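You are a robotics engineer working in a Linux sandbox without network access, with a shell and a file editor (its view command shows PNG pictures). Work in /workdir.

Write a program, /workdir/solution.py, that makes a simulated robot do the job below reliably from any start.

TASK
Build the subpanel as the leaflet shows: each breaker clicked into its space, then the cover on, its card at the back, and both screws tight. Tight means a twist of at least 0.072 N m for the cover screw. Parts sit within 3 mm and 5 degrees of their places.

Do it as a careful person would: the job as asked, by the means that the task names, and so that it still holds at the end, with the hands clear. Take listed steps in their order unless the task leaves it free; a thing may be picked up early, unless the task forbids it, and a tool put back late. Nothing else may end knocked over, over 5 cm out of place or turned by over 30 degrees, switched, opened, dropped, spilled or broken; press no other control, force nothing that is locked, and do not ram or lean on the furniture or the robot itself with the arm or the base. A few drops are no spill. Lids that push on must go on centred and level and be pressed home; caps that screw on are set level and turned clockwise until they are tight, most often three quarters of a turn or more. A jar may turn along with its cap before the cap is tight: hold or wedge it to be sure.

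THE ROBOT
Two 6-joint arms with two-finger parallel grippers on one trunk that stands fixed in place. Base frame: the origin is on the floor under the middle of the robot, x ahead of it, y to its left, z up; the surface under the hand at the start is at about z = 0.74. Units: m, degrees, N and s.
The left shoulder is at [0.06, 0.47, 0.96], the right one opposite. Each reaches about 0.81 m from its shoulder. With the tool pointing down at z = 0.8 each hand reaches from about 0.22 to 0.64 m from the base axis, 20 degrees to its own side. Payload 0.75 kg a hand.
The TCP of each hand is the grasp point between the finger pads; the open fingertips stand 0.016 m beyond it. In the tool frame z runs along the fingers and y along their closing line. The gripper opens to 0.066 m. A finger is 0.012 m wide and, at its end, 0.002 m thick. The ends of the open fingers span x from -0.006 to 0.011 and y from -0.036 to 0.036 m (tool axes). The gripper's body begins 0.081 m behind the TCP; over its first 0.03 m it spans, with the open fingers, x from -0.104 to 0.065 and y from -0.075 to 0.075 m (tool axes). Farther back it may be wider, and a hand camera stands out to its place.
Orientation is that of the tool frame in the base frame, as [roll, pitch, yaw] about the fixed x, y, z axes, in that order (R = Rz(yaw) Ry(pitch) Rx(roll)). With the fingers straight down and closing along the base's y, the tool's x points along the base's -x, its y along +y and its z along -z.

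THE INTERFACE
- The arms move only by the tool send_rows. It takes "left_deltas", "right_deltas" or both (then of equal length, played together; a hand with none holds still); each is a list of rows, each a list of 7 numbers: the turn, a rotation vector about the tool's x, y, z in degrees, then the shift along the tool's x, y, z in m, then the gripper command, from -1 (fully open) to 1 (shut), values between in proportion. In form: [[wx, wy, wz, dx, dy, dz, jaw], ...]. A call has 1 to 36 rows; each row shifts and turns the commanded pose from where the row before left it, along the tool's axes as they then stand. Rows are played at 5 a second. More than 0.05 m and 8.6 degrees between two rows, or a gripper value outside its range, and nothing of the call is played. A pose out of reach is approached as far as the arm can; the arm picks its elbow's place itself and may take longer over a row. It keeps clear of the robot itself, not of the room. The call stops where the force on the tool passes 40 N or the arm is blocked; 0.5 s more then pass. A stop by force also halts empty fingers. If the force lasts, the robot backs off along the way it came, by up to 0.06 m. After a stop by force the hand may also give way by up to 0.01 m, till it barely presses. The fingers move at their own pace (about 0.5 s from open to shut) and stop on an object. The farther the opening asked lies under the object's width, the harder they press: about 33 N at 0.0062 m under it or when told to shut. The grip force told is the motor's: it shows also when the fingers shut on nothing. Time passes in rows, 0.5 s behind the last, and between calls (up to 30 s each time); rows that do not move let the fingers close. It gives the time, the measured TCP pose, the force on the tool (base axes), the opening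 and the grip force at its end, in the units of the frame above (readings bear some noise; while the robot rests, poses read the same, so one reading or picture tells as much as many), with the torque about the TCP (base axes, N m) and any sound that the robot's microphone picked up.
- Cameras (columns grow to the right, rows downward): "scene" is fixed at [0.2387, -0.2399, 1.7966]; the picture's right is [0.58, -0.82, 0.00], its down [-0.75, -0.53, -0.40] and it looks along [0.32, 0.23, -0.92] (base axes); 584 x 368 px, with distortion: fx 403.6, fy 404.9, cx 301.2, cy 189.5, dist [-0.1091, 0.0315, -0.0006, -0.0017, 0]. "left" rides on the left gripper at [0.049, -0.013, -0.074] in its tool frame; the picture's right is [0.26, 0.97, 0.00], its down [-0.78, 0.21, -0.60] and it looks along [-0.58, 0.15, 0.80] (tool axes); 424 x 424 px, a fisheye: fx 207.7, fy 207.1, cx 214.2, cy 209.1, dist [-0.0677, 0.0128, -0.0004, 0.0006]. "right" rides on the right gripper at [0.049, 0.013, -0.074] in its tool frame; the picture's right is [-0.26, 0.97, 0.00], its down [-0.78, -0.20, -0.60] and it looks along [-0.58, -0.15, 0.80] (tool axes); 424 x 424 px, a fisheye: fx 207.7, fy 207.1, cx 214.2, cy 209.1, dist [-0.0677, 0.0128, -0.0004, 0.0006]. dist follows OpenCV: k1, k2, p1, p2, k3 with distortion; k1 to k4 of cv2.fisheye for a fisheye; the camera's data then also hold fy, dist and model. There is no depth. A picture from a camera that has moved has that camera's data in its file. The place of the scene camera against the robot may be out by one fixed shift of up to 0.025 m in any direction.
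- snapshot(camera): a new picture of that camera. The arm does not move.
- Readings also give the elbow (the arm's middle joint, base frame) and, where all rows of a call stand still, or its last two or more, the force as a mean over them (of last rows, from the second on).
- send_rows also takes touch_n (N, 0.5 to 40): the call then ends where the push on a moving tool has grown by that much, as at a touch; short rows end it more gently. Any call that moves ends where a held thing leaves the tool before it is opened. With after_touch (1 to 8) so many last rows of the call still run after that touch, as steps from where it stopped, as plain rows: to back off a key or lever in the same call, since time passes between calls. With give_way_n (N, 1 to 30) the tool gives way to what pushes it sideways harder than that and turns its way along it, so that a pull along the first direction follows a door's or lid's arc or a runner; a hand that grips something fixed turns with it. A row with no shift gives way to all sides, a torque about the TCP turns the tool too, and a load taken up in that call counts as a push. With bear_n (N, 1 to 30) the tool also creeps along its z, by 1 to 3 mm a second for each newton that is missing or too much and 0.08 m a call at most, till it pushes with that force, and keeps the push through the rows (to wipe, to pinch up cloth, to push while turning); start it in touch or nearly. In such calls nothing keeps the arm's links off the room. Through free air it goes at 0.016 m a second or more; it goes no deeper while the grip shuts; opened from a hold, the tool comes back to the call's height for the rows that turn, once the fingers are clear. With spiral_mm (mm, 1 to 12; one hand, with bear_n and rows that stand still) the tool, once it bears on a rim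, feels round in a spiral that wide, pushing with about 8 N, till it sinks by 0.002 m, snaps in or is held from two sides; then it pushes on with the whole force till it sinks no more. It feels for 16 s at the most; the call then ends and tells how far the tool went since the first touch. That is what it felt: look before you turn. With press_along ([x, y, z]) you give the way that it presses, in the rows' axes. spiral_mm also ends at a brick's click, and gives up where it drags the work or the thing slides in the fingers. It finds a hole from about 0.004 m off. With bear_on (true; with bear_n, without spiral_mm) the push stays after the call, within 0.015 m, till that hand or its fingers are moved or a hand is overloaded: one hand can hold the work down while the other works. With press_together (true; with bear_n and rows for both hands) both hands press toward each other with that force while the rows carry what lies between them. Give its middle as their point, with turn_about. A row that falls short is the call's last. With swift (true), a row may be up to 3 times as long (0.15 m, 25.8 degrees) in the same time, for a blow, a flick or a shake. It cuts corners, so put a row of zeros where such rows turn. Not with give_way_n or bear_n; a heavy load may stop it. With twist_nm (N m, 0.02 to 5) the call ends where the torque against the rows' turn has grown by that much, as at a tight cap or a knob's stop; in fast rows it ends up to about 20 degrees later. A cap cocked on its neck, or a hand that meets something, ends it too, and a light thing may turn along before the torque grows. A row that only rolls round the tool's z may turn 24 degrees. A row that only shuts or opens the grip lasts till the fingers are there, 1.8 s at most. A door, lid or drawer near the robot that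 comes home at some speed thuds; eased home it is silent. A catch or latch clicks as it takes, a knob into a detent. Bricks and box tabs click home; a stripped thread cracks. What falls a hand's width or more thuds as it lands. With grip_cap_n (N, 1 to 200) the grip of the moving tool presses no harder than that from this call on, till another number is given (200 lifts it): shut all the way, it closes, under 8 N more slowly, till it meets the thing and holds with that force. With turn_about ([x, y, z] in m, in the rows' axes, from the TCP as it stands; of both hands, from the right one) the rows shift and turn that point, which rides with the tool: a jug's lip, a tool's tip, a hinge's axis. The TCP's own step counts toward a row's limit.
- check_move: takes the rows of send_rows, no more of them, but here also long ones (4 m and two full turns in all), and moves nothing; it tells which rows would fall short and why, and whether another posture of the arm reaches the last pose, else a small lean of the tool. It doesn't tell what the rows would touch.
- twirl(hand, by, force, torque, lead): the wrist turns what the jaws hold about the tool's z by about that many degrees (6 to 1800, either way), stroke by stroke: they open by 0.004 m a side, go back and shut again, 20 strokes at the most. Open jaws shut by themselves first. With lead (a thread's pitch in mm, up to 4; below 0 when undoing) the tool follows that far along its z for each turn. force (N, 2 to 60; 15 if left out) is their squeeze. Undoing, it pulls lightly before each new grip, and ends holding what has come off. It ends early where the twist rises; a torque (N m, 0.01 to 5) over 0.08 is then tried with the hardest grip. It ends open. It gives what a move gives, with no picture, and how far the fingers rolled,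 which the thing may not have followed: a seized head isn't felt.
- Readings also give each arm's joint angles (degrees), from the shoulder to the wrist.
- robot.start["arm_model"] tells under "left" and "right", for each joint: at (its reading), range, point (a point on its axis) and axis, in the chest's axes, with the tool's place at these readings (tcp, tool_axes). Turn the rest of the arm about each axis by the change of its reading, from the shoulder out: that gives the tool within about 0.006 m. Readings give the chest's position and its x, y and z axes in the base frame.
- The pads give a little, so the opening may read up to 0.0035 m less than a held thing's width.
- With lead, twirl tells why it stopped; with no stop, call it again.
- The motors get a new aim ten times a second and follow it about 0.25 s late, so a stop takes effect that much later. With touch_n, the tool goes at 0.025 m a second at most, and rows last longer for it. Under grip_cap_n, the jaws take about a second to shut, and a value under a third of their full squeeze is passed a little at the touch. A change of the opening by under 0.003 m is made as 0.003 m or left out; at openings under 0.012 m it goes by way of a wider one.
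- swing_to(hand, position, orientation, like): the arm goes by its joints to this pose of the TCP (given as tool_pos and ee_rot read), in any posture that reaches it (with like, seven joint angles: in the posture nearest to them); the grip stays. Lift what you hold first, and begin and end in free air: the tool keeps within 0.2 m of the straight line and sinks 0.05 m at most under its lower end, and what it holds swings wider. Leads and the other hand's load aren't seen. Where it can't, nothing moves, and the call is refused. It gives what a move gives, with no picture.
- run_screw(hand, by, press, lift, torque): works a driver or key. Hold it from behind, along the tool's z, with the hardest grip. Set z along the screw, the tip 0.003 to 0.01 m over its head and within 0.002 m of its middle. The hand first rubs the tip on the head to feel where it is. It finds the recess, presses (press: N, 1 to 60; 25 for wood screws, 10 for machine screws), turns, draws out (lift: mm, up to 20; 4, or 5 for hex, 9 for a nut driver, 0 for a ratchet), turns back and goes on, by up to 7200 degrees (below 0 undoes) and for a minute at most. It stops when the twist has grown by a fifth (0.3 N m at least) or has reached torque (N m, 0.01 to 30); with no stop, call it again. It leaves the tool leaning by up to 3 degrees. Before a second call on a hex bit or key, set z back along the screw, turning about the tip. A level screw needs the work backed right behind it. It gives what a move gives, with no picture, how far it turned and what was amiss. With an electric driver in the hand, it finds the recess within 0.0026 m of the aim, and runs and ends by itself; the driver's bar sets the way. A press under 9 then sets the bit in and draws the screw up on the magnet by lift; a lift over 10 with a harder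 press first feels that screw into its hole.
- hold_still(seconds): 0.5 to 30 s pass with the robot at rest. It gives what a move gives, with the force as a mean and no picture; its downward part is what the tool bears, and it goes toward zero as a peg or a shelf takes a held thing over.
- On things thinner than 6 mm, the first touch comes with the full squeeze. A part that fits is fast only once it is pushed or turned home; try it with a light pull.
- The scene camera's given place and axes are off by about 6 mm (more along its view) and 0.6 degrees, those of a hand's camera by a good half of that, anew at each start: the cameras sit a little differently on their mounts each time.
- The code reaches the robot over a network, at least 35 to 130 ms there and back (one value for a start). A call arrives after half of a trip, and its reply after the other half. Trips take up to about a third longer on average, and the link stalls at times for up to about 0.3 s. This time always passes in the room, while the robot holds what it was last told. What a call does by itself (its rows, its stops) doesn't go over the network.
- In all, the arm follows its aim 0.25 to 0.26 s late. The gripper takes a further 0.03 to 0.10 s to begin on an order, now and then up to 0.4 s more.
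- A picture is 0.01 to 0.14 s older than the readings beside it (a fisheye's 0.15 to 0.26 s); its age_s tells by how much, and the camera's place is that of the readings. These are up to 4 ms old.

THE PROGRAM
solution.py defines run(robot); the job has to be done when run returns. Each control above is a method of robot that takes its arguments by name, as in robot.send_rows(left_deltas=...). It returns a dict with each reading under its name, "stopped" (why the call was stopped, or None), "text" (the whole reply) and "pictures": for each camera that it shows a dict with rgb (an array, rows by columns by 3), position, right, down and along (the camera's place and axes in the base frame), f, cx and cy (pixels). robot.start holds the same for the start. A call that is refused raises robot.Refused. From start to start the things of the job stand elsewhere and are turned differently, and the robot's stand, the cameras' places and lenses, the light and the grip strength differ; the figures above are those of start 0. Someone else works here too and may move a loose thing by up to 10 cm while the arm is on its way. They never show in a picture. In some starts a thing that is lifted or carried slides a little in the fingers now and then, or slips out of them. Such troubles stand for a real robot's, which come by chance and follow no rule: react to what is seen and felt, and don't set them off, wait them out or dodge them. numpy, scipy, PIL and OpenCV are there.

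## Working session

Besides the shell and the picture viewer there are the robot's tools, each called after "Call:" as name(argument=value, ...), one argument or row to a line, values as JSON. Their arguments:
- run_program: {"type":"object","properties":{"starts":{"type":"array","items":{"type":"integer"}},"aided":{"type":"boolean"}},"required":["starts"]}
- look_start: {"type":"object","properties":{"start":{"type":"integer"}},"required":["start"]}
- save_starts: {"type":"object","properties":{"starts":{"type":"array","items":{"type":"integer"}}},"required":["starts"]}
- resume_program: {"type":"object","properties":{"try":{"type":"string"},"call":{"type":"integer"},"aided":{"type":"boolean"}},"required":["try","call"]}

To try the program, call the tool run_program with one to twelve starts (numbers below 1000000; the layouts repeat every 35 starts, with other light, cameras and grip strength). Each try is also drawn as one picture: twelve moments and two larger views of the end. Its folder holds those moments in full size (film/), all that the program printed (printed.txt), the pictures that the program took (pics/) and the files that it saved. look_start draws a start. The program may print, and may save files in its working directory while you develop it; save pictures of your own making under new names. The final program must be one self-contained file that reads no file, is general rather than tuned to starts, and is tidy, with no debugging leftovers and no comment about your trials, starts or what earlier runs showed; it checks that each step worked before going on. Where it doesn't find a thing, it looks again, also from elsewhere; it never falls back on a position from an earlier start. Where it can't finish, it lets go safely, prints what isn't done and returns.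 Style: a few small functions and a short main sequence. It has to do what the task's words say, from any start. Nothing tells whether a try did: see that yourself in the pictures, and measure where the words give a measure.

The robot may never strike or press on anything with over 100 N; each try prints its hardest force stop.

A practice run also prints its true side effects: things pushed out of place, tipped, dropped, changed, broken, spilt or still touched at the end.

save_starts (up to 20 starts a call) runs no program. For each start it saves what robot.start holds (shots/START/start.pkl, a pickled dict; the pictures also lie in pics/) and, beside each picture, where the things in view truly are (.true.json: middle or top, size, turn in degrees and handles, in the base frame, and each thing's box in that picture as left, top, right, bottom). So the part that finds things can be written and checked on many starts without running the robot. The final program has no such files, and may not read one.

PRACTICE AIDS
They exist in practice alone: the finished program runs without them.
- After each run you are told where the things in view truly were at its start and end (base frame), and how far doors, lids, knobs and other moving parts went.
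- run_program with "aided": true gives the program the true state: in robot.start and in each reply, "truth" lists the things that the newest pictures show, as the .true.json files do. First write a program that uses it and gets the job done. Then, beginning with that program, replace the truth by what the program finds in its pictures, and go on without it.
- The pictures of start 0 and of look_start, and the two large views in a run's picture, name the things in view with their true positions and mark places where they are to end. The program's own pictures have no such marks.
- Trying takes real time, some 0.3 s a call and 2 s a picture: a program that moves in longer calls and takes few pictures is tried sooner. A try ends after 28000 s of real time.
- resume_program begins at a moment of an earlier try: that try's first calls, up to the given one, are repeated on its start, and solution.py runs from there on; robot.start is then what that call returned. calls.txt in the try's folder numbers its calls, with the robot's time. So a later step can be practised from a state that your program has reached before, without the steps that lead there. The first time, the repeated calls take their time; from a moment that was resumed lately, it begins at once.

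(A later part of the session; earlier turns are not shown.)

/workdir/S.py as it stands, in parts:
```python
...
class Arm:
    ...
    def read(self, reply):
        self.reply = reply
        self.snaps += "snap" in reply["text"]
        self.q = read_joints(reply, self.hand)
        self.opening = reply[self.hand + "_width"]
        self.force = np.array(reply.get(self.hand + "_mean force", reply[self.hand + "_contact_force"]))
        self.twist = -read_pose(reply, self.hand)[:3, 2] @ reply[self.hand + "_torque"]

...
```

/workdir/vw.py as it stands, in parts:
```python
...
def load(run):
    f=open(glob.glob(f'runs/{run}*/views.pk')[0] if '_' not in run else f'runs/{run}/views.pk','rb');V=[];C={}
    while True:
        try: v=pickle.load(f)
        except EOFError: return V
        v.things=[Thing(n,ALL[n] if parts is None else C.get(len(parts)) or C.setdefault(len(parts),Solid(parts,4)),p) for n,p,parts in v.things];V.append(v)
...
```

View /workdir/v/a.png

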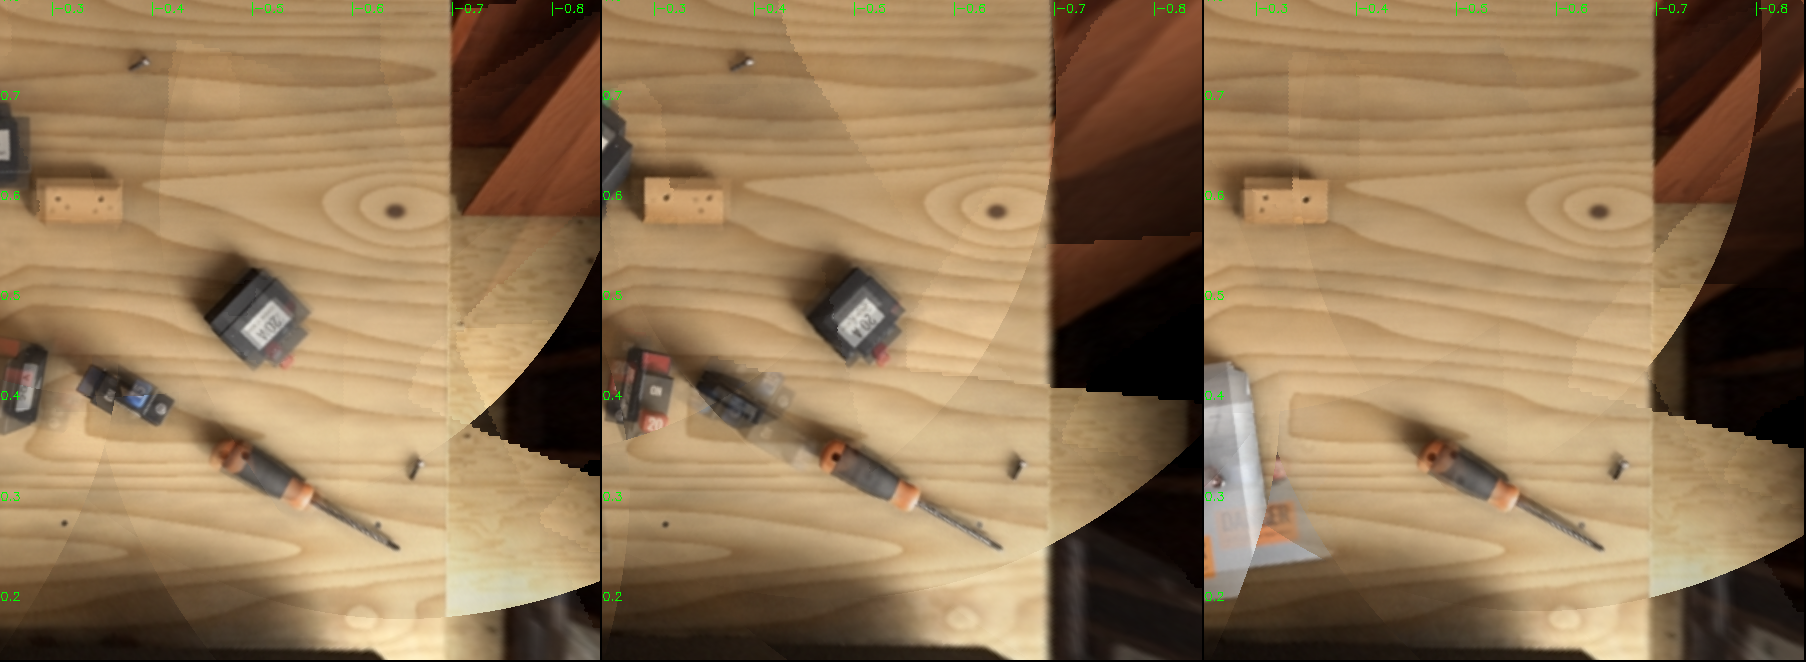

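```bash
cd /workdir && export OMP_NUM_THREADS=1; for f in runs/05[234]_start*/log.txt; do s=$(echo $f | sed 's/.*start\([0-9]*\).*/\1/'); grep -m1 surveyed $f | python3 -c "
import sys,re,numpy as np
l=sys.stdin.read();P=[np.array(eval(x)) for x in re.findall(r\"'screw', array\((\[.*?\])\)\",l)];H=[np.array(eval(x)) for x in re.findall(r\"'holder', array\((\[.*?\])\)\",l)]
print($s,$s%35,*[f'({p[0]:.2f},{p[1]:.2f}{\"^\" if p[2]>.75 else \"\"}) r={np.hypot(p[0]-.06,p[1]+.47):.3f}' for p in P],'H',H[0][:2] if H else None)"; done; python3 - <<'E'
import pickle
print({k:[(j.get('range')) for j in v['joints']] if 'joints' in v else v.keys() for k,v in pickle.load(open('shots/0/start.pkl','rb'))['arm_model'].items() if k=='right'})
E
```

```text
124 19 (0.62,-0.48^) r=0.560 (0.68,-0.46) r=0.620 H [ 0.61  -0.499]
125 20 (0.73,-0.39) r=0.678 (0.68,-0.32) r=0.640 H [ 0.595 -0.331]
126 21 (0.55,-0.37^) r=0.498 (0.54,-0.52) r=0.482 H [ 0.55  -0.388]
127 22 (0.57,-0.44) r=0.511 (0.64,-0.32) r=0.598 H [ 0.601 -0.376]
128 23 (0.64,-0.45) r=0.581 (0.50,-0.35) r=0.459 H [ 0.606 -0.376]
129 24 (0.64,-0.59) r=0.593 (0.68,-0.51) r=0.622 H [ 0.6   -0.481]
130 25 (0.60,-0.43) r=0.542 (0.51,-0.45) r=0.454 H [ 0.657 -0.431]
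131 26 (0.53,-0.40) r=0.472 (0.50,-0.38) r=0.449 H [ 0.599 -0.388]
132 27 (0.70,-0.46) r=0.641 (0.56,-0.38) r=0.510 H [ 0.607 -0.475]
133 28 (0.64,-0.33) r=0.598 (0.68,-0.40) r=0.621 H [ 0.598 -0.433]
135 30 (0.42,-0.21) r=0.444 H [ 0.601 -0.286]
136 31 (0.55,-0.27) r=0.533 (0.67,-0.24) r=0.653 H [ 0.606 -0.279]
140 0 (0.75,-0.44) r=0.690 (0.61,-0.34) r=0.570 H [ 0.655 -0.422]
141 1 (0.70,-0.35) r=0.655 (0.50,-0.33) r=0.459 H [ 0.598 -0.335]
142 2 (0.65,-0.51) r=0.593 (0.72,-0.41) r=0.661 H [ 0.603 -0.419]
143 3 (0.59,-0.42) r=0.530 (0.67,-0.43^) r=0.607 H [ 0.662 -0.454]
144 4 (0.72,-0.37) r=0.669 (0.54,-0.41) r=0.487 H [ 0.604 -0.38 ]
145 5 (0.69,-0.37) r=0.633 (0.47,-0.49) r=0.412 H [ 0.594 -0.387]
146 6 (0.52,-0.33) r=0.480 (0.69,-0.40) r=0.633 H [ 0.606 -0.381]
147 7 (0.59,-0.38) r=0.536 (0.47,-0.31) r=0.435 H [ 0.643 -0.379]
148 8 (0.45,-0.44) r=0.391 (0.60,-0.56) r=0.552 H [ 0.594 -0.487]
149 9 (0.62,-0.55) r=0.563 (0.50,-0.30) r=0.477 H [ 0.6   -0.428]
150 10 (0.47,-0.47) r=0.415 (0.57,-0.51) r=0.508 H [ 0.598 -0.431]
151 11 (0.66,-0.33) r=0.619 (0.65,-0.40) r=0.596 H [ 0.598 -0.382]
152 12 (0.54,-0.27) r=0.522 (0.72,-0.39) r=0.668 H [ 0.6   -0.379]
153 13 (0.49,-0.35) r=0.450 H [ 0.598 -0.38 ]
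154 14 (0.56,-0.40) r=0.508 (0.53,-0.44) r=0.466 H [ 0.643 -0.434]
155 15 (0.53,-0.39) r=0.473 (0.66,-0.48) r=0.598 H [ 0.595 -0.43 ]
156 16 (0.70,-0.31) r=0.656 H [ 0.603 -0.273]
157 17 (0.51,-0.36) r=0.457 (0.47,-0.46) r=0.411 H [ 0.601 -0.375]
158 18 (0.75,-0.38) r=0.698 (0.60,-0.52) r=0.547 H [ 0.601 -0.384]
159 19 (0.62,-0.48^) r=0.561 (0.68,-0.46) r=0.620 H [ 0.611 -0.497]
160 20 (0.73,-0.39) r=0.680 (0.68,-0.32) r=0.640 H [ 0.595 -0.331]
161 21 (0.55,-0.37^) r=0.496 (0.54,-0.52) r=0.481 H [ 0.548 -0.389]
162 22 (0.64,-0.32) r=0.597 (0.57,-0.44) r=0.510 H [ 0.601 -0.376]
163 23 (0.64,-0.45) r=0.580 (0.50,-0.35) r=0.459 H [ 0.606 -0.376]
{'right': dict_keys(['at', 'range', 'point', 'axis', 'slides', 'tcp', 'tool_axes'])}
```

```bash
cd /workdir && awk -F'[][ ]' '$2<=130 || $2>=975 && $2<=2330' runs/054_start161/log.txt | grep -v "steady\|confirm box\|twirl\|  touch\|aimed\|facing\|on cover" | awk '!s[$1 $3 $4]++' | sed "s/array//g; s/  */ /g; s/('box.*('stand', ([^)]*))//" | cut -c1-200 | head -70
```

```text
[92 192s] inspect screw 0.6287 [ 0.3 1.2 -0. -0. -0. -18.7] v0
[101 214s] inspect screw 0.6965 [ 0.1 -1. -0. 0. 0. -11.9] v3
[101 214s] surveyed  ('holder', ([ 0.548, -0.389, 0.75 ])) ('screw', ([ 0.545, -0.368, 0.76 ])) ('screw', ([ 0.538, -0.521, 0.744]))
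[104 221s] confirm blue 0.8078 [-0.9 0.3 -0.2 -0. 0.1 -0.4] v6
[107 226s] taken blue 0.0594 [-1.8 -0.5 -0.5 -0.1 0.2 -0.1]
[109 233s] held blue 0.2773 [0. 0. 0. 0. 0. 0.] v7
[114 240s] confirm blue 0.2603 [ 1. 0.4 0.6 0. 0.1 -0.4] v8
[118 252s] confirm yellow 0.516 [ 0.4 0.2 -0.3 0. -0.1 0.2] v9
[121 257s] taken yellow 0.0433 [ 1.5 0.1 2.1 -0.1 -0.1 -0.1]
[124 266s] held yellow 0.7753 [-3.5 -4.9 -1.2 -4.9 4.3 -0.3] v10
[129 274s] confirm yellow 0.1069 [ 2.8 -0.9 0.4 -0. -0.1 0.6] v11
[979 1944s] seated cover 0.877 [-0.1 1. -0.9 -0. -0.5 -0.6] v137
[979 1944s] CHECKPOINT 7
[983 1963s] pushed [ 5.3298 12.194 -16.2091 2.1478 0.5449 0.9458] [-4.6 25.06 3.59]
[1033 2051s] run down screw 0 v146
[1043 2080s] inspect screw 0.7069 [-0.1 0. -0. -0. 0. 0.3] v147
[1053 2101s] pinched screw 0.0078 v150
[1054 2103s] taken screw 0.0078 [ -1.1 -0.6 -16.3 -0.1 0.1 0.2]
[1071 2142s] inspect screw 0.4824 [ 2.6 2.3 0. 0. -0. -0.1] v151
[1080 2165s] inspect screw 0.4118 [-0.4 0.3 0. 0. -0. 1. ] v154
[1089 2182s] pinched screw 0.0078 v157
[1090 2184s] taken screw 0.0078 [ -0.6 -1. -17.5 -0.1 -0.1 0.1]
[1116 2265s] feel -0.7,-1.5,5.7/1.6 -0.7,-0.8,3.5/0.9 -0.1,-0.8,3.0/1.1 -0.4,-0.4,2.3/1.1 0.0,-0.1,1.4/1.1 -0.3,-0.0,1.2/1.1 -0.0,0.2,0.5/1.3 0.4,0.4,-0.0/1.7 0.1,0.8,-0.6/0.9 0.6,0.5,-1.0/2.2 0.6,0.6
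[1120 2270s] entered screw v160
[1159 2372s] run down screw 897.9909 v165
[1159 2372s] CHECKPOINT in-1
[1208 2448s] run down screw 0 v171
[1208 2448s] SETBACK no screw can be taken
[1298 2637s] inspect screw 0.6508 [ 15.4 17.5 0. -0. -0. 173.4] v172
[1298 2637s] surveyed  ('holder', ([ 0.393, -0.392, 0.75 ])) ('screw', ([ 0.375, -0.366, 0.744]))
[1303 2652s] shoved screw [-0.0483 -0.0129] [ 0.2049 -0.9347 0.4644 0.1335 -0.0969 -0.0698] [ 4.97 1.14 -3.26]
[1392 2836s] inspect screw 0.6617 [ 10.8 20.1 0. -0. -0. 174.8] v175
[1392 2836s] surveyed  ('holder', ([ 0.394, -0.393, 0.75 ])) ('screw', ([ 0.37 , -0.368, 0.744]))
[1397 2851s] shoved screw [-0.0483 -0.0129] [-1.6723 -1.2142 -0.1898 0.1188 0.3098 -0.6284] [ 4.87 0.79 -3.09]
[1486 3033s] inspect screw 0.6655 [ 9.9 20.5 0. -0. -0. 179.4] v178
[1486 3033s] surveyed  ('holder', ([ 0.394, -0.393, 0.75 ])) ('screw', ([ 0.37 , -0.369, 0.744]))
[1491 3050s] shoved screw [-0.0483 -0.0129] [-0.5156 -0.8253 -0.0989 -0.0602 -0.0585 0.1641] [ 4.85 1.42 -3.17]
[1580 3233s] inspect screw 0.6668 [ 10.1 21.1 0. 0. 0. -178.8] v181
[1580 3233s] surveyed  ('holder', ([ 0.423, -0.366, 0.75 ])) ('screw', ([ 0.368, -0.37 , 0.744]))
[1589 3256s] inspect screw 0.6609 [ 0. 0.1 0. 0. -0. -0.5] v184
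[1596 3276s] !! send_rows stopped in row 2 (right hand): the force on the tool passed its limit at 42 N (the readings are from after the stop); the commanded pose is now the measured one
[1597 3278s] blocked [-10.3176 -1.8596 -12.6571 0.5991 2.0428 -0.5707] [-4.65 3.49 35.86]
[1598 3278s] !! send_rows stopped in row 1 (right hand): the force on the tool passed its limit at 41 N (the readings are from after the stop); the commanded pose is now the measured one
[1598 3278s] SETBACK something is in the right hand's way
[1688 3462s] inspect screw 0.6507 [ 11.3 21.3 0. 0. 0. -179. ] v187
[1688 3462s] surveyed  ('holder', ([ 0.424, -0.394, 0.75 ])) ('screw', ([ 0.368, -0.37 , 0.744]))
[1697 3483s] inspect screw 0.6335 [ 0.3 -0.5 0. 0. -0. -3.8] v190
[1708 3501s] pinched screw 0.0078 v193
[1709 3503s] taken screw 0.0078 [ 1. 0.4 -16.2 -0. -0.1 -0.1]
[1725 3546s] inspect screw 0.4681 [-0.7 -1. -0. 0. -0. -0.7] v194
[1734 3568s] inspect screw 0.5595 [ 0.1 0.3 -0. -0. -0. -0.2] v197
[1744 3588s] pinched screw 0.0078 v200
[1745 3590s] taken screw 0.0078 [ 0.6 -0.8 -15.9 -0.2 -0.1 0. ]
[1777 3692s] feel -1.9,-1.3,9.9/1.0 -1.5,-1.2,7.7/0.7 -1.2,-1.2,6.0/0.9 -0.8,-0.8,5.2/1.1 -0.2,-0.4,4.4/0.8 -0.0,0.2,3.0/0.6 0.2,0.0,0.8/0.5 0.6,0.3,-0.0/0.3 0.5,0.6,-1.3/0.6 1.1,0.8,-1.6/0.3 0.8,0.8,
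[1781 3697s] entered screw v203
[1831 3778s] run down screw 0 v209
[1831 3778s] SETBACK the screw is not in its hole
[1921 3967s] inspect screw 0.0359 [ 1. 2.3 0. -0. 0. -8.1] v210
[1930 3989s] inspect screw 0.0159 [-0.8 2.8 0. 0. -0. 6.1] v213
[1940 4011s] surveyed ('screw', ([ 0.301, -0.044, 0.819]))  ('holder', ([ 0.424, -0.395, 0.75 ]))
[1950 4039s] inspect screw 0.7995 [ 0.5 -1.2 0. -0. 0. 2. ] v219
[1960 4055s] pinched screw 0.0025 v222
[1961 4057s] taken screw 0.0025 [ 0.4 -0.7 -17.2 -0.3 -0. 0.3]
[1961 4057s] SETBACK the screw is not in the fingers
[2051 4240s] inspect screw 0.0266 [ 1.9 0.9 0. -0. 0. -8.2] v223
[2060 4261s] inspect screw 0.04 [ 2.2 3. 0. -0. 0. 8.9] v226
[2070 4283s] surveyed ('screw', ([ 0.301, -0.044, 0.819]))  ('holder', ([ 0.424, -0.394, 0.75 ]))
[2080 4310s] inspect screw 0.846 [ 0.5 -0.4 0. -0. 0. -2. ] v232
[2089 4324s] pinched screw 0.0078 v235
[2090 4327s] taken screw 0.0078 [ 0.2 0.6 -16.8 -0.1 0.1 -0.1]
```

```bash
cd /workdir && wc -l src/*.py && cat src/a_geom.py src/b_arm.py
```

```text
   194 src/a_geom.py
   208 src/b_arm.py
   113 src/c_calib.py
   158 src/d_shapes.py
    84 src/e_fit.py
   267 src/f_find.py
    92 src/f_hunt.py
   204 src/g_plan.py
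   315 src/h_act.py
   214 src/i_arrange.py
    76 src/j_breakers.py
   134 src/k_cover.py
   157 src/l_screws.py
   250 src/m_driver.py
    18 src/n_main.py
     7 src/z_dev.py
  2491 total
import collections
import contextlib
import copy
import functools
import itertools

import cv2
import numpy as np
from scipy.spatial import ConvexHull
from scipy.spatial.transform import Rotation

inv, norm = np.linalg.inv, np.linalg.norm
X, Y, Z = np.eye(3)
BENCH = 0.74
HANDS = ("left", "right")


# ---------------------------------------------------------------- frames

def rot(axis, degrees):
    x, y, z = axis
    c, s = np.cos(np.radians(degrees)), np.sin(np.radians(degrees))
    cross = np.array([[0, -z, y], [z, 0, -x], [-y, x, 0]])
    return np.eye(3) + s * cross + (1 - c) * cross @ cross


def turn(vector):
    """The rotation for a rotation vector in degrees."""
    angle = norm(vector)
    return rot(np.asarray(vector) / angle, angle) if angle > 1e-9 else np.eye(3)


def rotvec(R):
    return Rotation.from_matrix(R[:3, :3]).as_rotvec(degrees=True)


def frame(R=np.eye(3), p=(0, 0, 0)):
    M = np.eye(4)
    M[:3, :3], M[:3, 3] = R, p
    return M


def shift(x, y, z):
    return frame(p=(x, y, z))


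def apply(M, points):
    return np.asarray(points) @ M[:3, :3].T + M[:3, 3]


def unit(v):
    return v / norm(v, axis=-1, keepdims=True)


def wrap(degrees):
    return (degrees + 180) % 360 - 180


def heading(v):
    return np.degrees(np.arctan2(v[1], v[0]))


def gap(A, B):
    """Shift (m) and turn (degrees) that take frame A to frame B, in base axes."""
    return np.r_[B[:3, 3] - A[:3, 3], rotvec(B[:3, :3] @ A[:3, :3].T)]


def lifted(M, height):
    return shift(0, 0, height) @ M


def levelled(M, height):
    return frame(rot(Z, heading(M[:3, 0])), [*M[:2, 3], height])


def nudged(M, step):
    return frame(turn(step[3:]) @ M[:3, :3], M[:3, 3] + step[:3])


# ---------------------------------------------------------------- arm kinematics

SHOULDER = {"left": np.array([0.06, 0.47, 0.96]), "right": np.array([0.06, -0.47, 0.96])}
UPPER, FORE, WRIST = np.array([0.0595, 0, 0.3]), 0.3, 0.1997
DOWN = np.diag([-1.0, 1.0, -1.0])


def links(hand, q):
    """Elbow, wrist and tool frame for six joint angles."""
    R = rot(Z, q[0]) @ rot(Y, q[1])
    elbow = SHOULDER[hand] + R @ UPPER
    R = R @ rot(Y, q[2])
    wrist = elbow + FORE * R[:, 2]
    R = R @ rot(Z, q[3]) @ rot(Y, q[4]) @ rot(Z, q[5])
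    return elbow, wrist, frame(R, wrist + WRIST * R[:, 2])


def forward(hand, q):
    return links(hand, q)[2]


def stretch(hand, M):
    return norm(M[:3, 3] - WRIST * M[:3, 2] - SHOULDER[hand])


def inverse(hand, M):
    """Joint angles for a tool frame, elbow up and wrist bent downward."""
    w = M[:3, 3] - WRIST * M[:3, 2] - SHOULDER[hand]
    upper, offset = norm(UPPER), np.arctan2(UPPER[0], UPPER[2])
    bend = np.arccos(np.clip((w @ w - upper ** 2 - FORE ** 2) / (2 * upper * FORE), -1, 1))
    lift = np.arctan2(norm(w[:2]), w[2]) - np.arctan2(FORE * np.sin(bend), upper + FORE * np.cos(bend))
    q = np.array([heading(w), np.degrees(lift - offset), np.degrees(bend + offset)])
    R = (rot(Z, q[0]) @ rot(Y, q[1] + q[2])).T @ M[:3, :3]
    return np.r_[q, heading(R[:, 2]), np.degrees(np.arccos(np.clip(R[2, 2], -1, 1))),
                 heading([-R[2, 0], R[2, 1]])]


def pointing(hand, p, lean=0, side=0, roll=0):
    """A tool frame at p that points down, leaning away from the shoulder and sideways."""
    away = heading(np.asarray(p) - SHOULDER[hand])
    return frame(rot(Z, away) @ rot(Y, -lean) @ rot(X, side) @ DOWN @ rot(Z, roll), p)


# ---------------------------------------------------------------- pictures

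class View:
    """A hand camera's picture with the camera's frame (x right, y down, z along the view)."""

    def __init__(self, picture, hand, q, opening):
        self.rgb, self.hand, self.q, self.opening = picture["rgb"], hand, q, opening
        self.focal = np.array([picture["f"], picture["fy"]])
        self.centre = np.array([picture["cx"], picture["cy"]])
        self.dist = picture["dist"]
        self.camera = self.tool = None

    def tones(self):
        """The picture's tones, balanced so that its wood looks as usual."""
        wood = self.rgb[wooden(self.rgb)]
        usual = wood[wood.sum(1) >= np.median(wood.sum(1))] if len(wood) > 2000 else [PAINTS["wood"]]
        return tone(self.rgb * (PAINTS["wood"] / np.median(usual, axis=0)))

    def clear(self):
        """Where the picture shows the room and not the hand."""
        rays = self.rays(np.stack(np.meshgrid(*[np.arange(1.5, n, 4) for n in self.rgb.shape[1::-1]]), -1))
        clear = trace(self, rays.reshape(-1, 3), [])[1].reshape(rays.shape[:2]) != HIDDEN
        return cv2.resize(cv2.erode(clear.astype(np.uint8), np.ones((3, 3))), self.rgb.shape[1::-1])

    def metal(self):
        """How much less warm than the wood around it each pixel is, from 0 to 1."""
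        rgb = cv2.GaussianBlur(self.rgb, (0, 0), 0.6).astype(np.float32)
        warmth = (rgb[..., 0] - rgb[..., 2]) / (rgb.sum(-1) + 10)
        usual = cv2.medianBlur(np.uint8(np.clip(warmth * 500, 10, 255)), 41) / 500
        return np.float32(np.clip((0.85 - warmth / usual) / 0.5, 0, 1))

    def bent(self, angle):
        k, a2 = self.dist, angle * angle
        return 1 + a2 * (k[0] + a2 * (k[1] + a2 * (k[2] + a2 * k[3])))

    def pixels(self, points):
        c = (points - self.camera[:3, 3]) @ self.camera[:3, :3]
        r = np.hypot(c[..., 0], c[..., 1]) + 1e-12
        angle = np.arctan2(r, c[..., 2])
        scale = angle * self.bent(np.minimum(angle, 1.5)) / r
        return c[..., :2] * scale[..., None] * self.focal + self.centre

    def rays(self, pixels):
        xy = (pixels - self.centre) / self.focal
        r = angle = norm(xy, axis=-1, keepdims=True) + 1e-12
        for _ in range(8):
            angle = r / self.bent(angle)
        return np.concatenate([xy / r * np.sin(angle), np.cos(angle)], -1) @ self.camera[:3, :3].T

    def on_plane(self, pixels, height):
        d = self.rays(pixels)
        return self.camera[:3, 3] + d * (height - self.camera[2, 3]) / np.minimum(d[..., 2:], -1e-3)


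def camera_frame(picture):
    axes = np.array([picture["right"], picture["down"], picture["along"]]).T
    return frame(Rotation.from_matrix(axes).as_matrix(), picture["position"])


def sample(image, pixels, method=cv2.INTER_LINEAR):
    uv = np.asarray(pixels, np.float32)
    values = cv2.remap(image, uv.reshape(-1, uv.shape[-2] if uv.ndim > 2 else 1, 2), None, method)
    return values.reshape(uv.shape[:-1] + image.shape[2:])


def grid(x0, x1, y0, y1, cell, height=BENCH):
    x, y = np.meshgrid(np.arange(x0, x1, cell), np.arange(y0, y1, cell), indexing="ij")
    return np.stack([x, y, np.full_like(x, height)], -1)



# ---------------------------------------------------------------- arm control

OPEN = 0.066
CREEP = 10
POSE_WEIGHT = np.array([1000, 1000, 700, 0.5, 0.5, 0.6])
SWING, LIFT, ROLL = np.eye(6)[[0, 1, 5]]
JOINT_SETS = np.array(list(itertools.product((0.0, 1.0), repeat=6)))[1:]
COMPLIANCE = np.array([0.3, 0.16, 0.14, 1.0, 1.0, 1.0])
JOINT_JUMP = np.array([0.06, 0.12, 0.14, 0.17, 0.25, 0.2])
WAG = np.outer(np.sin(np.radians([*range(30, 361, 30), 0, 0, 0])), ROLL)


def read_pose(reply, hand):
    angles = Rotation.from_euler("xyz", reply[hand + "_ee_rot"], degrees=True)
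    return frame(angles.as_matrix(), reply[hand + "_tool_pos"])


def read_joints(reply, hand):
    return inverse(hand, read_pose(reply, hand))


def lag(hand, q, side, load):
    """How far a joint's command has to lead it, against gravity and friction, when it turns to that side."""
    elbow, wrist, tool = links(hand, q)
    out = rot(Z, q[0])[:, 0]
    masses = np.array([0.3 * SHOULDER[hand] + 0.7 * elbow, 0.45 * elbow + 0.55 * wrist,
                       wrist + 0.075 * tool[:3, 2]]) @ out
    shoulder = np.array([7.5, 7.5, 7.5 + 2 * load]) @ (masses - SHOULDER[hand] @ out)
    forearm = 7.5 * np.sum(masses[1:] - elbow @ out)
    sag = np.array([0, -0.18 * shoulder, -0.12 * forearm, 0, 0, 0])
    return sag + side * np.array([0.2, 0.54 + 0.085 * abs(shoulder), 0.48, 0.26, 0.28, 0.24])


def between(A, B, step=0.01, degrees=3):
    """Frames on the straight way from A to B."""
    way = gap(A, B)
    count = int(max(norm(way[:3]) / step, norm(way[3:]) / degrees)) + 1
    return [nudged(A, way * k / count) for k in range(1, count + 1)]


class Arm:
    """One arm: `tool` is its true tool frame, `q` its joints as read and `command` what its motors were told."""

    def __init__(self, robot, hand):
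        self.robot, self.hand, self.jaw, self.load, self.snaps, self.holding = robot, hand, -1.0, 0.0, 0, None
        self.mount = inv(read_pose(robot.start, hand)) @ camera_frame(robot.start["pictures"][hand])
        self.error, self.bias, self.side = np.zeros(12), np.zeros(6), np.ones(6)
        self.read(robot.start)
        self.command, self.unsure, self.parked, self.blocked = self.q, True, False, []
        self.carried, self.swivelled = (), False

    def read(self, reply):
        self.reply = reply
        self.snaps += "snap" in reply["text"]
        self.q = read_joints(reply, self.hand)
        self.opening = reply[self.hand + "_width"]
        self.force = np.array(reply.get(self.hand + "_mean force", reply[self.hand + "_contact_force"]))
        self.twist = -read_pose(reply, self.hand)[:3, 2] @ reply[self.hand + "_torque"]

    @property
    def tool(self):
        return forward(self.hand, self.q + self.error[:6])

    def joints_for(self, M):
        return inverse(self.hand, M) - self.error[:6]

    def sync(self):
        """Sets the command outright, after a call that has changed it by an unknown amount."""
        self.command, self.unsure = self.q + lag(self.hand, self.q, self.side, self.load) + self.bias, False
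        M = forward(self.hand, self.command)
        angles = Rotation.from_matrix(M[:3, :3]).as_euler("xyz", degrees=True)
        mirror = [-1, 1, 1, 1, -1, 1, -1] if self.hand == "left" else 1
        with contextlib.suppress(self.robot.Refused):
            self.read(self.robot.swing_to(hand=self.hand, position=M[:3, 3].tolist(), orientation=angles.tolist(),
                                          like=(np.insert(self.command, 2, 0) * mirror).tolist()))

    def send(self, commands, **options):
        """Plays joint commands as rows; False if the call was stopped."""
        rows, last = [], forward(self.hand, self.command)
        for q in commands:
            for M in between(last, forward(self.hand, q), 0.048, 8.4):
                step, last = inv(last) @ M, M
                rows.append((np.r_[rotvec(step), step[:3, 3], self.jaw].tolist(), M))
        for first in range(0, len(rows), 36):
            steps, frames = zip(*rows[first:first + 36])
            try:
                self.read(self.robot.send_rows(**{self.hand + "_deltas": list(steps)}, **options))
            except self.robot.Refused as refusal:
                log("REFUSED", refusal)
                return False
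            self.command = inverse(self.hand, frames[-1])
            if self.reply["stopped"] or "out of reach" in self.reply["text"]:
                self.command = self.q + lag(self.hand, self.q, self.side, self.load) + self.bias
                self.unsure = True
                return False
        return True

    def follow(self, path, extra=0.0, free=True, wait=2, **options):
        """Takes the joints along a path. In free air it also learns what is left of their lag."""
        commands, at, run = [self.command], self.q.copy(), np.zeros(6)
        for q in path:
            moving = abs(q - at) > 0.04
            side = np.where(moving, np.sign(q - at), self.side)
            run = run * (side == self.side) + moving * abs(q - at)
            at, self.side = np.where(moving, q, at), side
            commands.append(np.where(moving, q + lag(self.hand, q, side, self.load) + self.bias + extra, commands[-1]))
        done = self.send(commands[1:] + commands[-1:] * wait, **options)
        if done and free:
            self.bias += np.where(run > 0.5, 0.45, 0) * np.clip(at - self.q, -1, 1)
        return done

    def roll_to(self, M):
        self.follow([self.q + ROLL * angle for angle in np.linspace(0, self.joints_for(M)[5] - self.q[5], 9)[1:]])

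    def line(self, M, step=0.01, **options):
        """Goes straight to a tool frame. A long roll comes first, since its shorter way may lead past the wrist's end."""
        if abs(self.joints_for(M)[5] - self.q[5]) > 120:
            self.roll_to(M)
        return self.follow([self.joints_for(F) for F in between(self.tool, M, step, 300 * step)], **options)

    def jacobian(self, point=np.eye(4)):
        """The shift (m) and turn of a point on the tool for a degree of each joint."""
        moved = [forward(self.hand, self.q + self.error[:6] + step) for step in np.eye(6) * 0.01]
        return np.array([gap(self.tool @ point, M @ point) for M in moved]).T * 100

    def dip(self, way, slack=0.0, point=np.eye(4)):
        """Raises or lowers a point on the tool with the shoulder alone; gives by how much that joint fell short."""
        goal = self.q + LIFT * way / self.jacobian(point)[2, 1]
        self.follow(np.linspace(self.q, goal, 3)[1:], slack, free=False)
        return slack + LIFT * (goal - self.q)

    def above(self, M, height, point=np.eye(4)):
        """The tool frame at some height from which the shoulder alone leads down to M."""
        return forward(self.hand, inverse(self.hand, M) + LIFT * height / self.jacobian(point)[2, 1])

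    def aim(self, M, heights, point, weight):
        """Comes down by these heights on a way that the shoulder alone will take on to M; gives that joint's slack."""
        for _ in range(3):
            self.line(self.above(M, heights[0], point), 0.006)
            slack, way = 0.0, self.jacobian(point)[:, 1]
            for height in heights[1:]:
                slack = self.dip(height + gap(self.tool @ point, M @ point)[2], slack, point)
            aside = np.diag(weight) @ (np.eye(6) - np.outer(way / way[2], np.eye(6)[2]))
            self.rest(CREEP)
            self.settle(M, 0.6, 8, point, aside, JOINT_SETS[JOINT_SETS[:, 1] == 0], CREEP)
            log("aimed", (aside @ gap(M @ point, self.tool @ point)).round(1), round(1000 * gap(M @ point, self.tool @ point)[2], 1), slack[1].round(2))
            miss = gap(M @ point, self.tool @ point)
            if norm(aside[:2] @ miss) < 1.0 and miss[2] > heights[-1] / 2:
                break
        return slack

    def steady(self, M, point):
        """Wags the wrist, which frees the sticking joints, and steers a point on the tool back onto its way down to M."""
        command = self.command.copy()
        for _ in range(8):
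            self.send(command + 10 * WAG)
            J = self.jacobian(point)[:3, [0, 4, 1]]
            steps = np.linalg.solve(J, gap(self.tool @ point, M @ point)[:3])[:2]
            log("   steady", (1000 * J[:, :2] @ steps).round(1), steps.round(2), round(1000 * gap(M @ point, self.tool @ point)[2], 1), self.force)
            if norm(J[:2, :2] @ steps) < 0.0006:
                break
            command[[0, 4]] += np.clip(0.7 * steps, -0.6, 0.6)

    def press(self, path, force):
        """Aims at tool frames one after the other while it leans on with a force."""
        torque, commands, last = np.degrees(force @ self.jacobian()[:3]), [], self.q
        for M in path:
            q = self.joints_for(M)
            side = np.where(abs(q - last) > 0.1, np.sign(q - last), np.clip(torque, -1, 1))
            commands.append(q + lag(self.hand, q, side, self.load) + self.bias + COMPLIANCE * torque)
            last = q
        return self.send(commands + commands[-1:] * 2)

    def settle(self, M, within=0.8, tries=8, point=np.eye(4), weight=np.diag(POSE_WEIGHT), sets=JOINT_SETS, wait=2):
        """Brings the tool to within so many mm of a frame, turning as few of the sticky joints as will do."""
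        extra = np.zeros(6)
        for _ in range(tries):
            miss = weight @ gap(self.tool @ point, M @ point)
            if norm(miss[:2]) < within and abs(miss[2]) < 1.5 * within and norm(miss[3:]) < max(0.8, within / 2):
                break
            J = weight @ self.jacobian(point)
            steps = np.linalg.pinv(J * sets[:, None, :]) @ miss
            cost = ((steps @ J.T - miss) ** 2).sum(1) + sets @ (JOINT_JUMP * norm(J, axis=0)) ** 2
            goal = self.q + steps[cost.argmin()]
            self.follow([goal], extra, False, wait)
            extra += 0.6 * (goal - self.q) * sets[cost.argmin()]
        return norm(gap(self.tool, M)[:3]) * 1000

    def grip(self, opening, **options):
        self.jaw = 1 - 2 * opening / OPEN
        self.send([self.command] * 2, **options)
        return self.opening

    def picture(self):
        return self.robot.snapshot(camera=self.hand)["pictures"][self.hand]

    def view(self, picture):
        view = View(picture, self.hand, inverse(self.hand, camera_frame(picture) @ inv(self.mount)), self.opening)
        posed(view, self.mount, self.error)
        return view

    def rest(self, rows=3):
        self.send([self.command] * rows)

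    def look(self):
        return self.view(self.picture())
```

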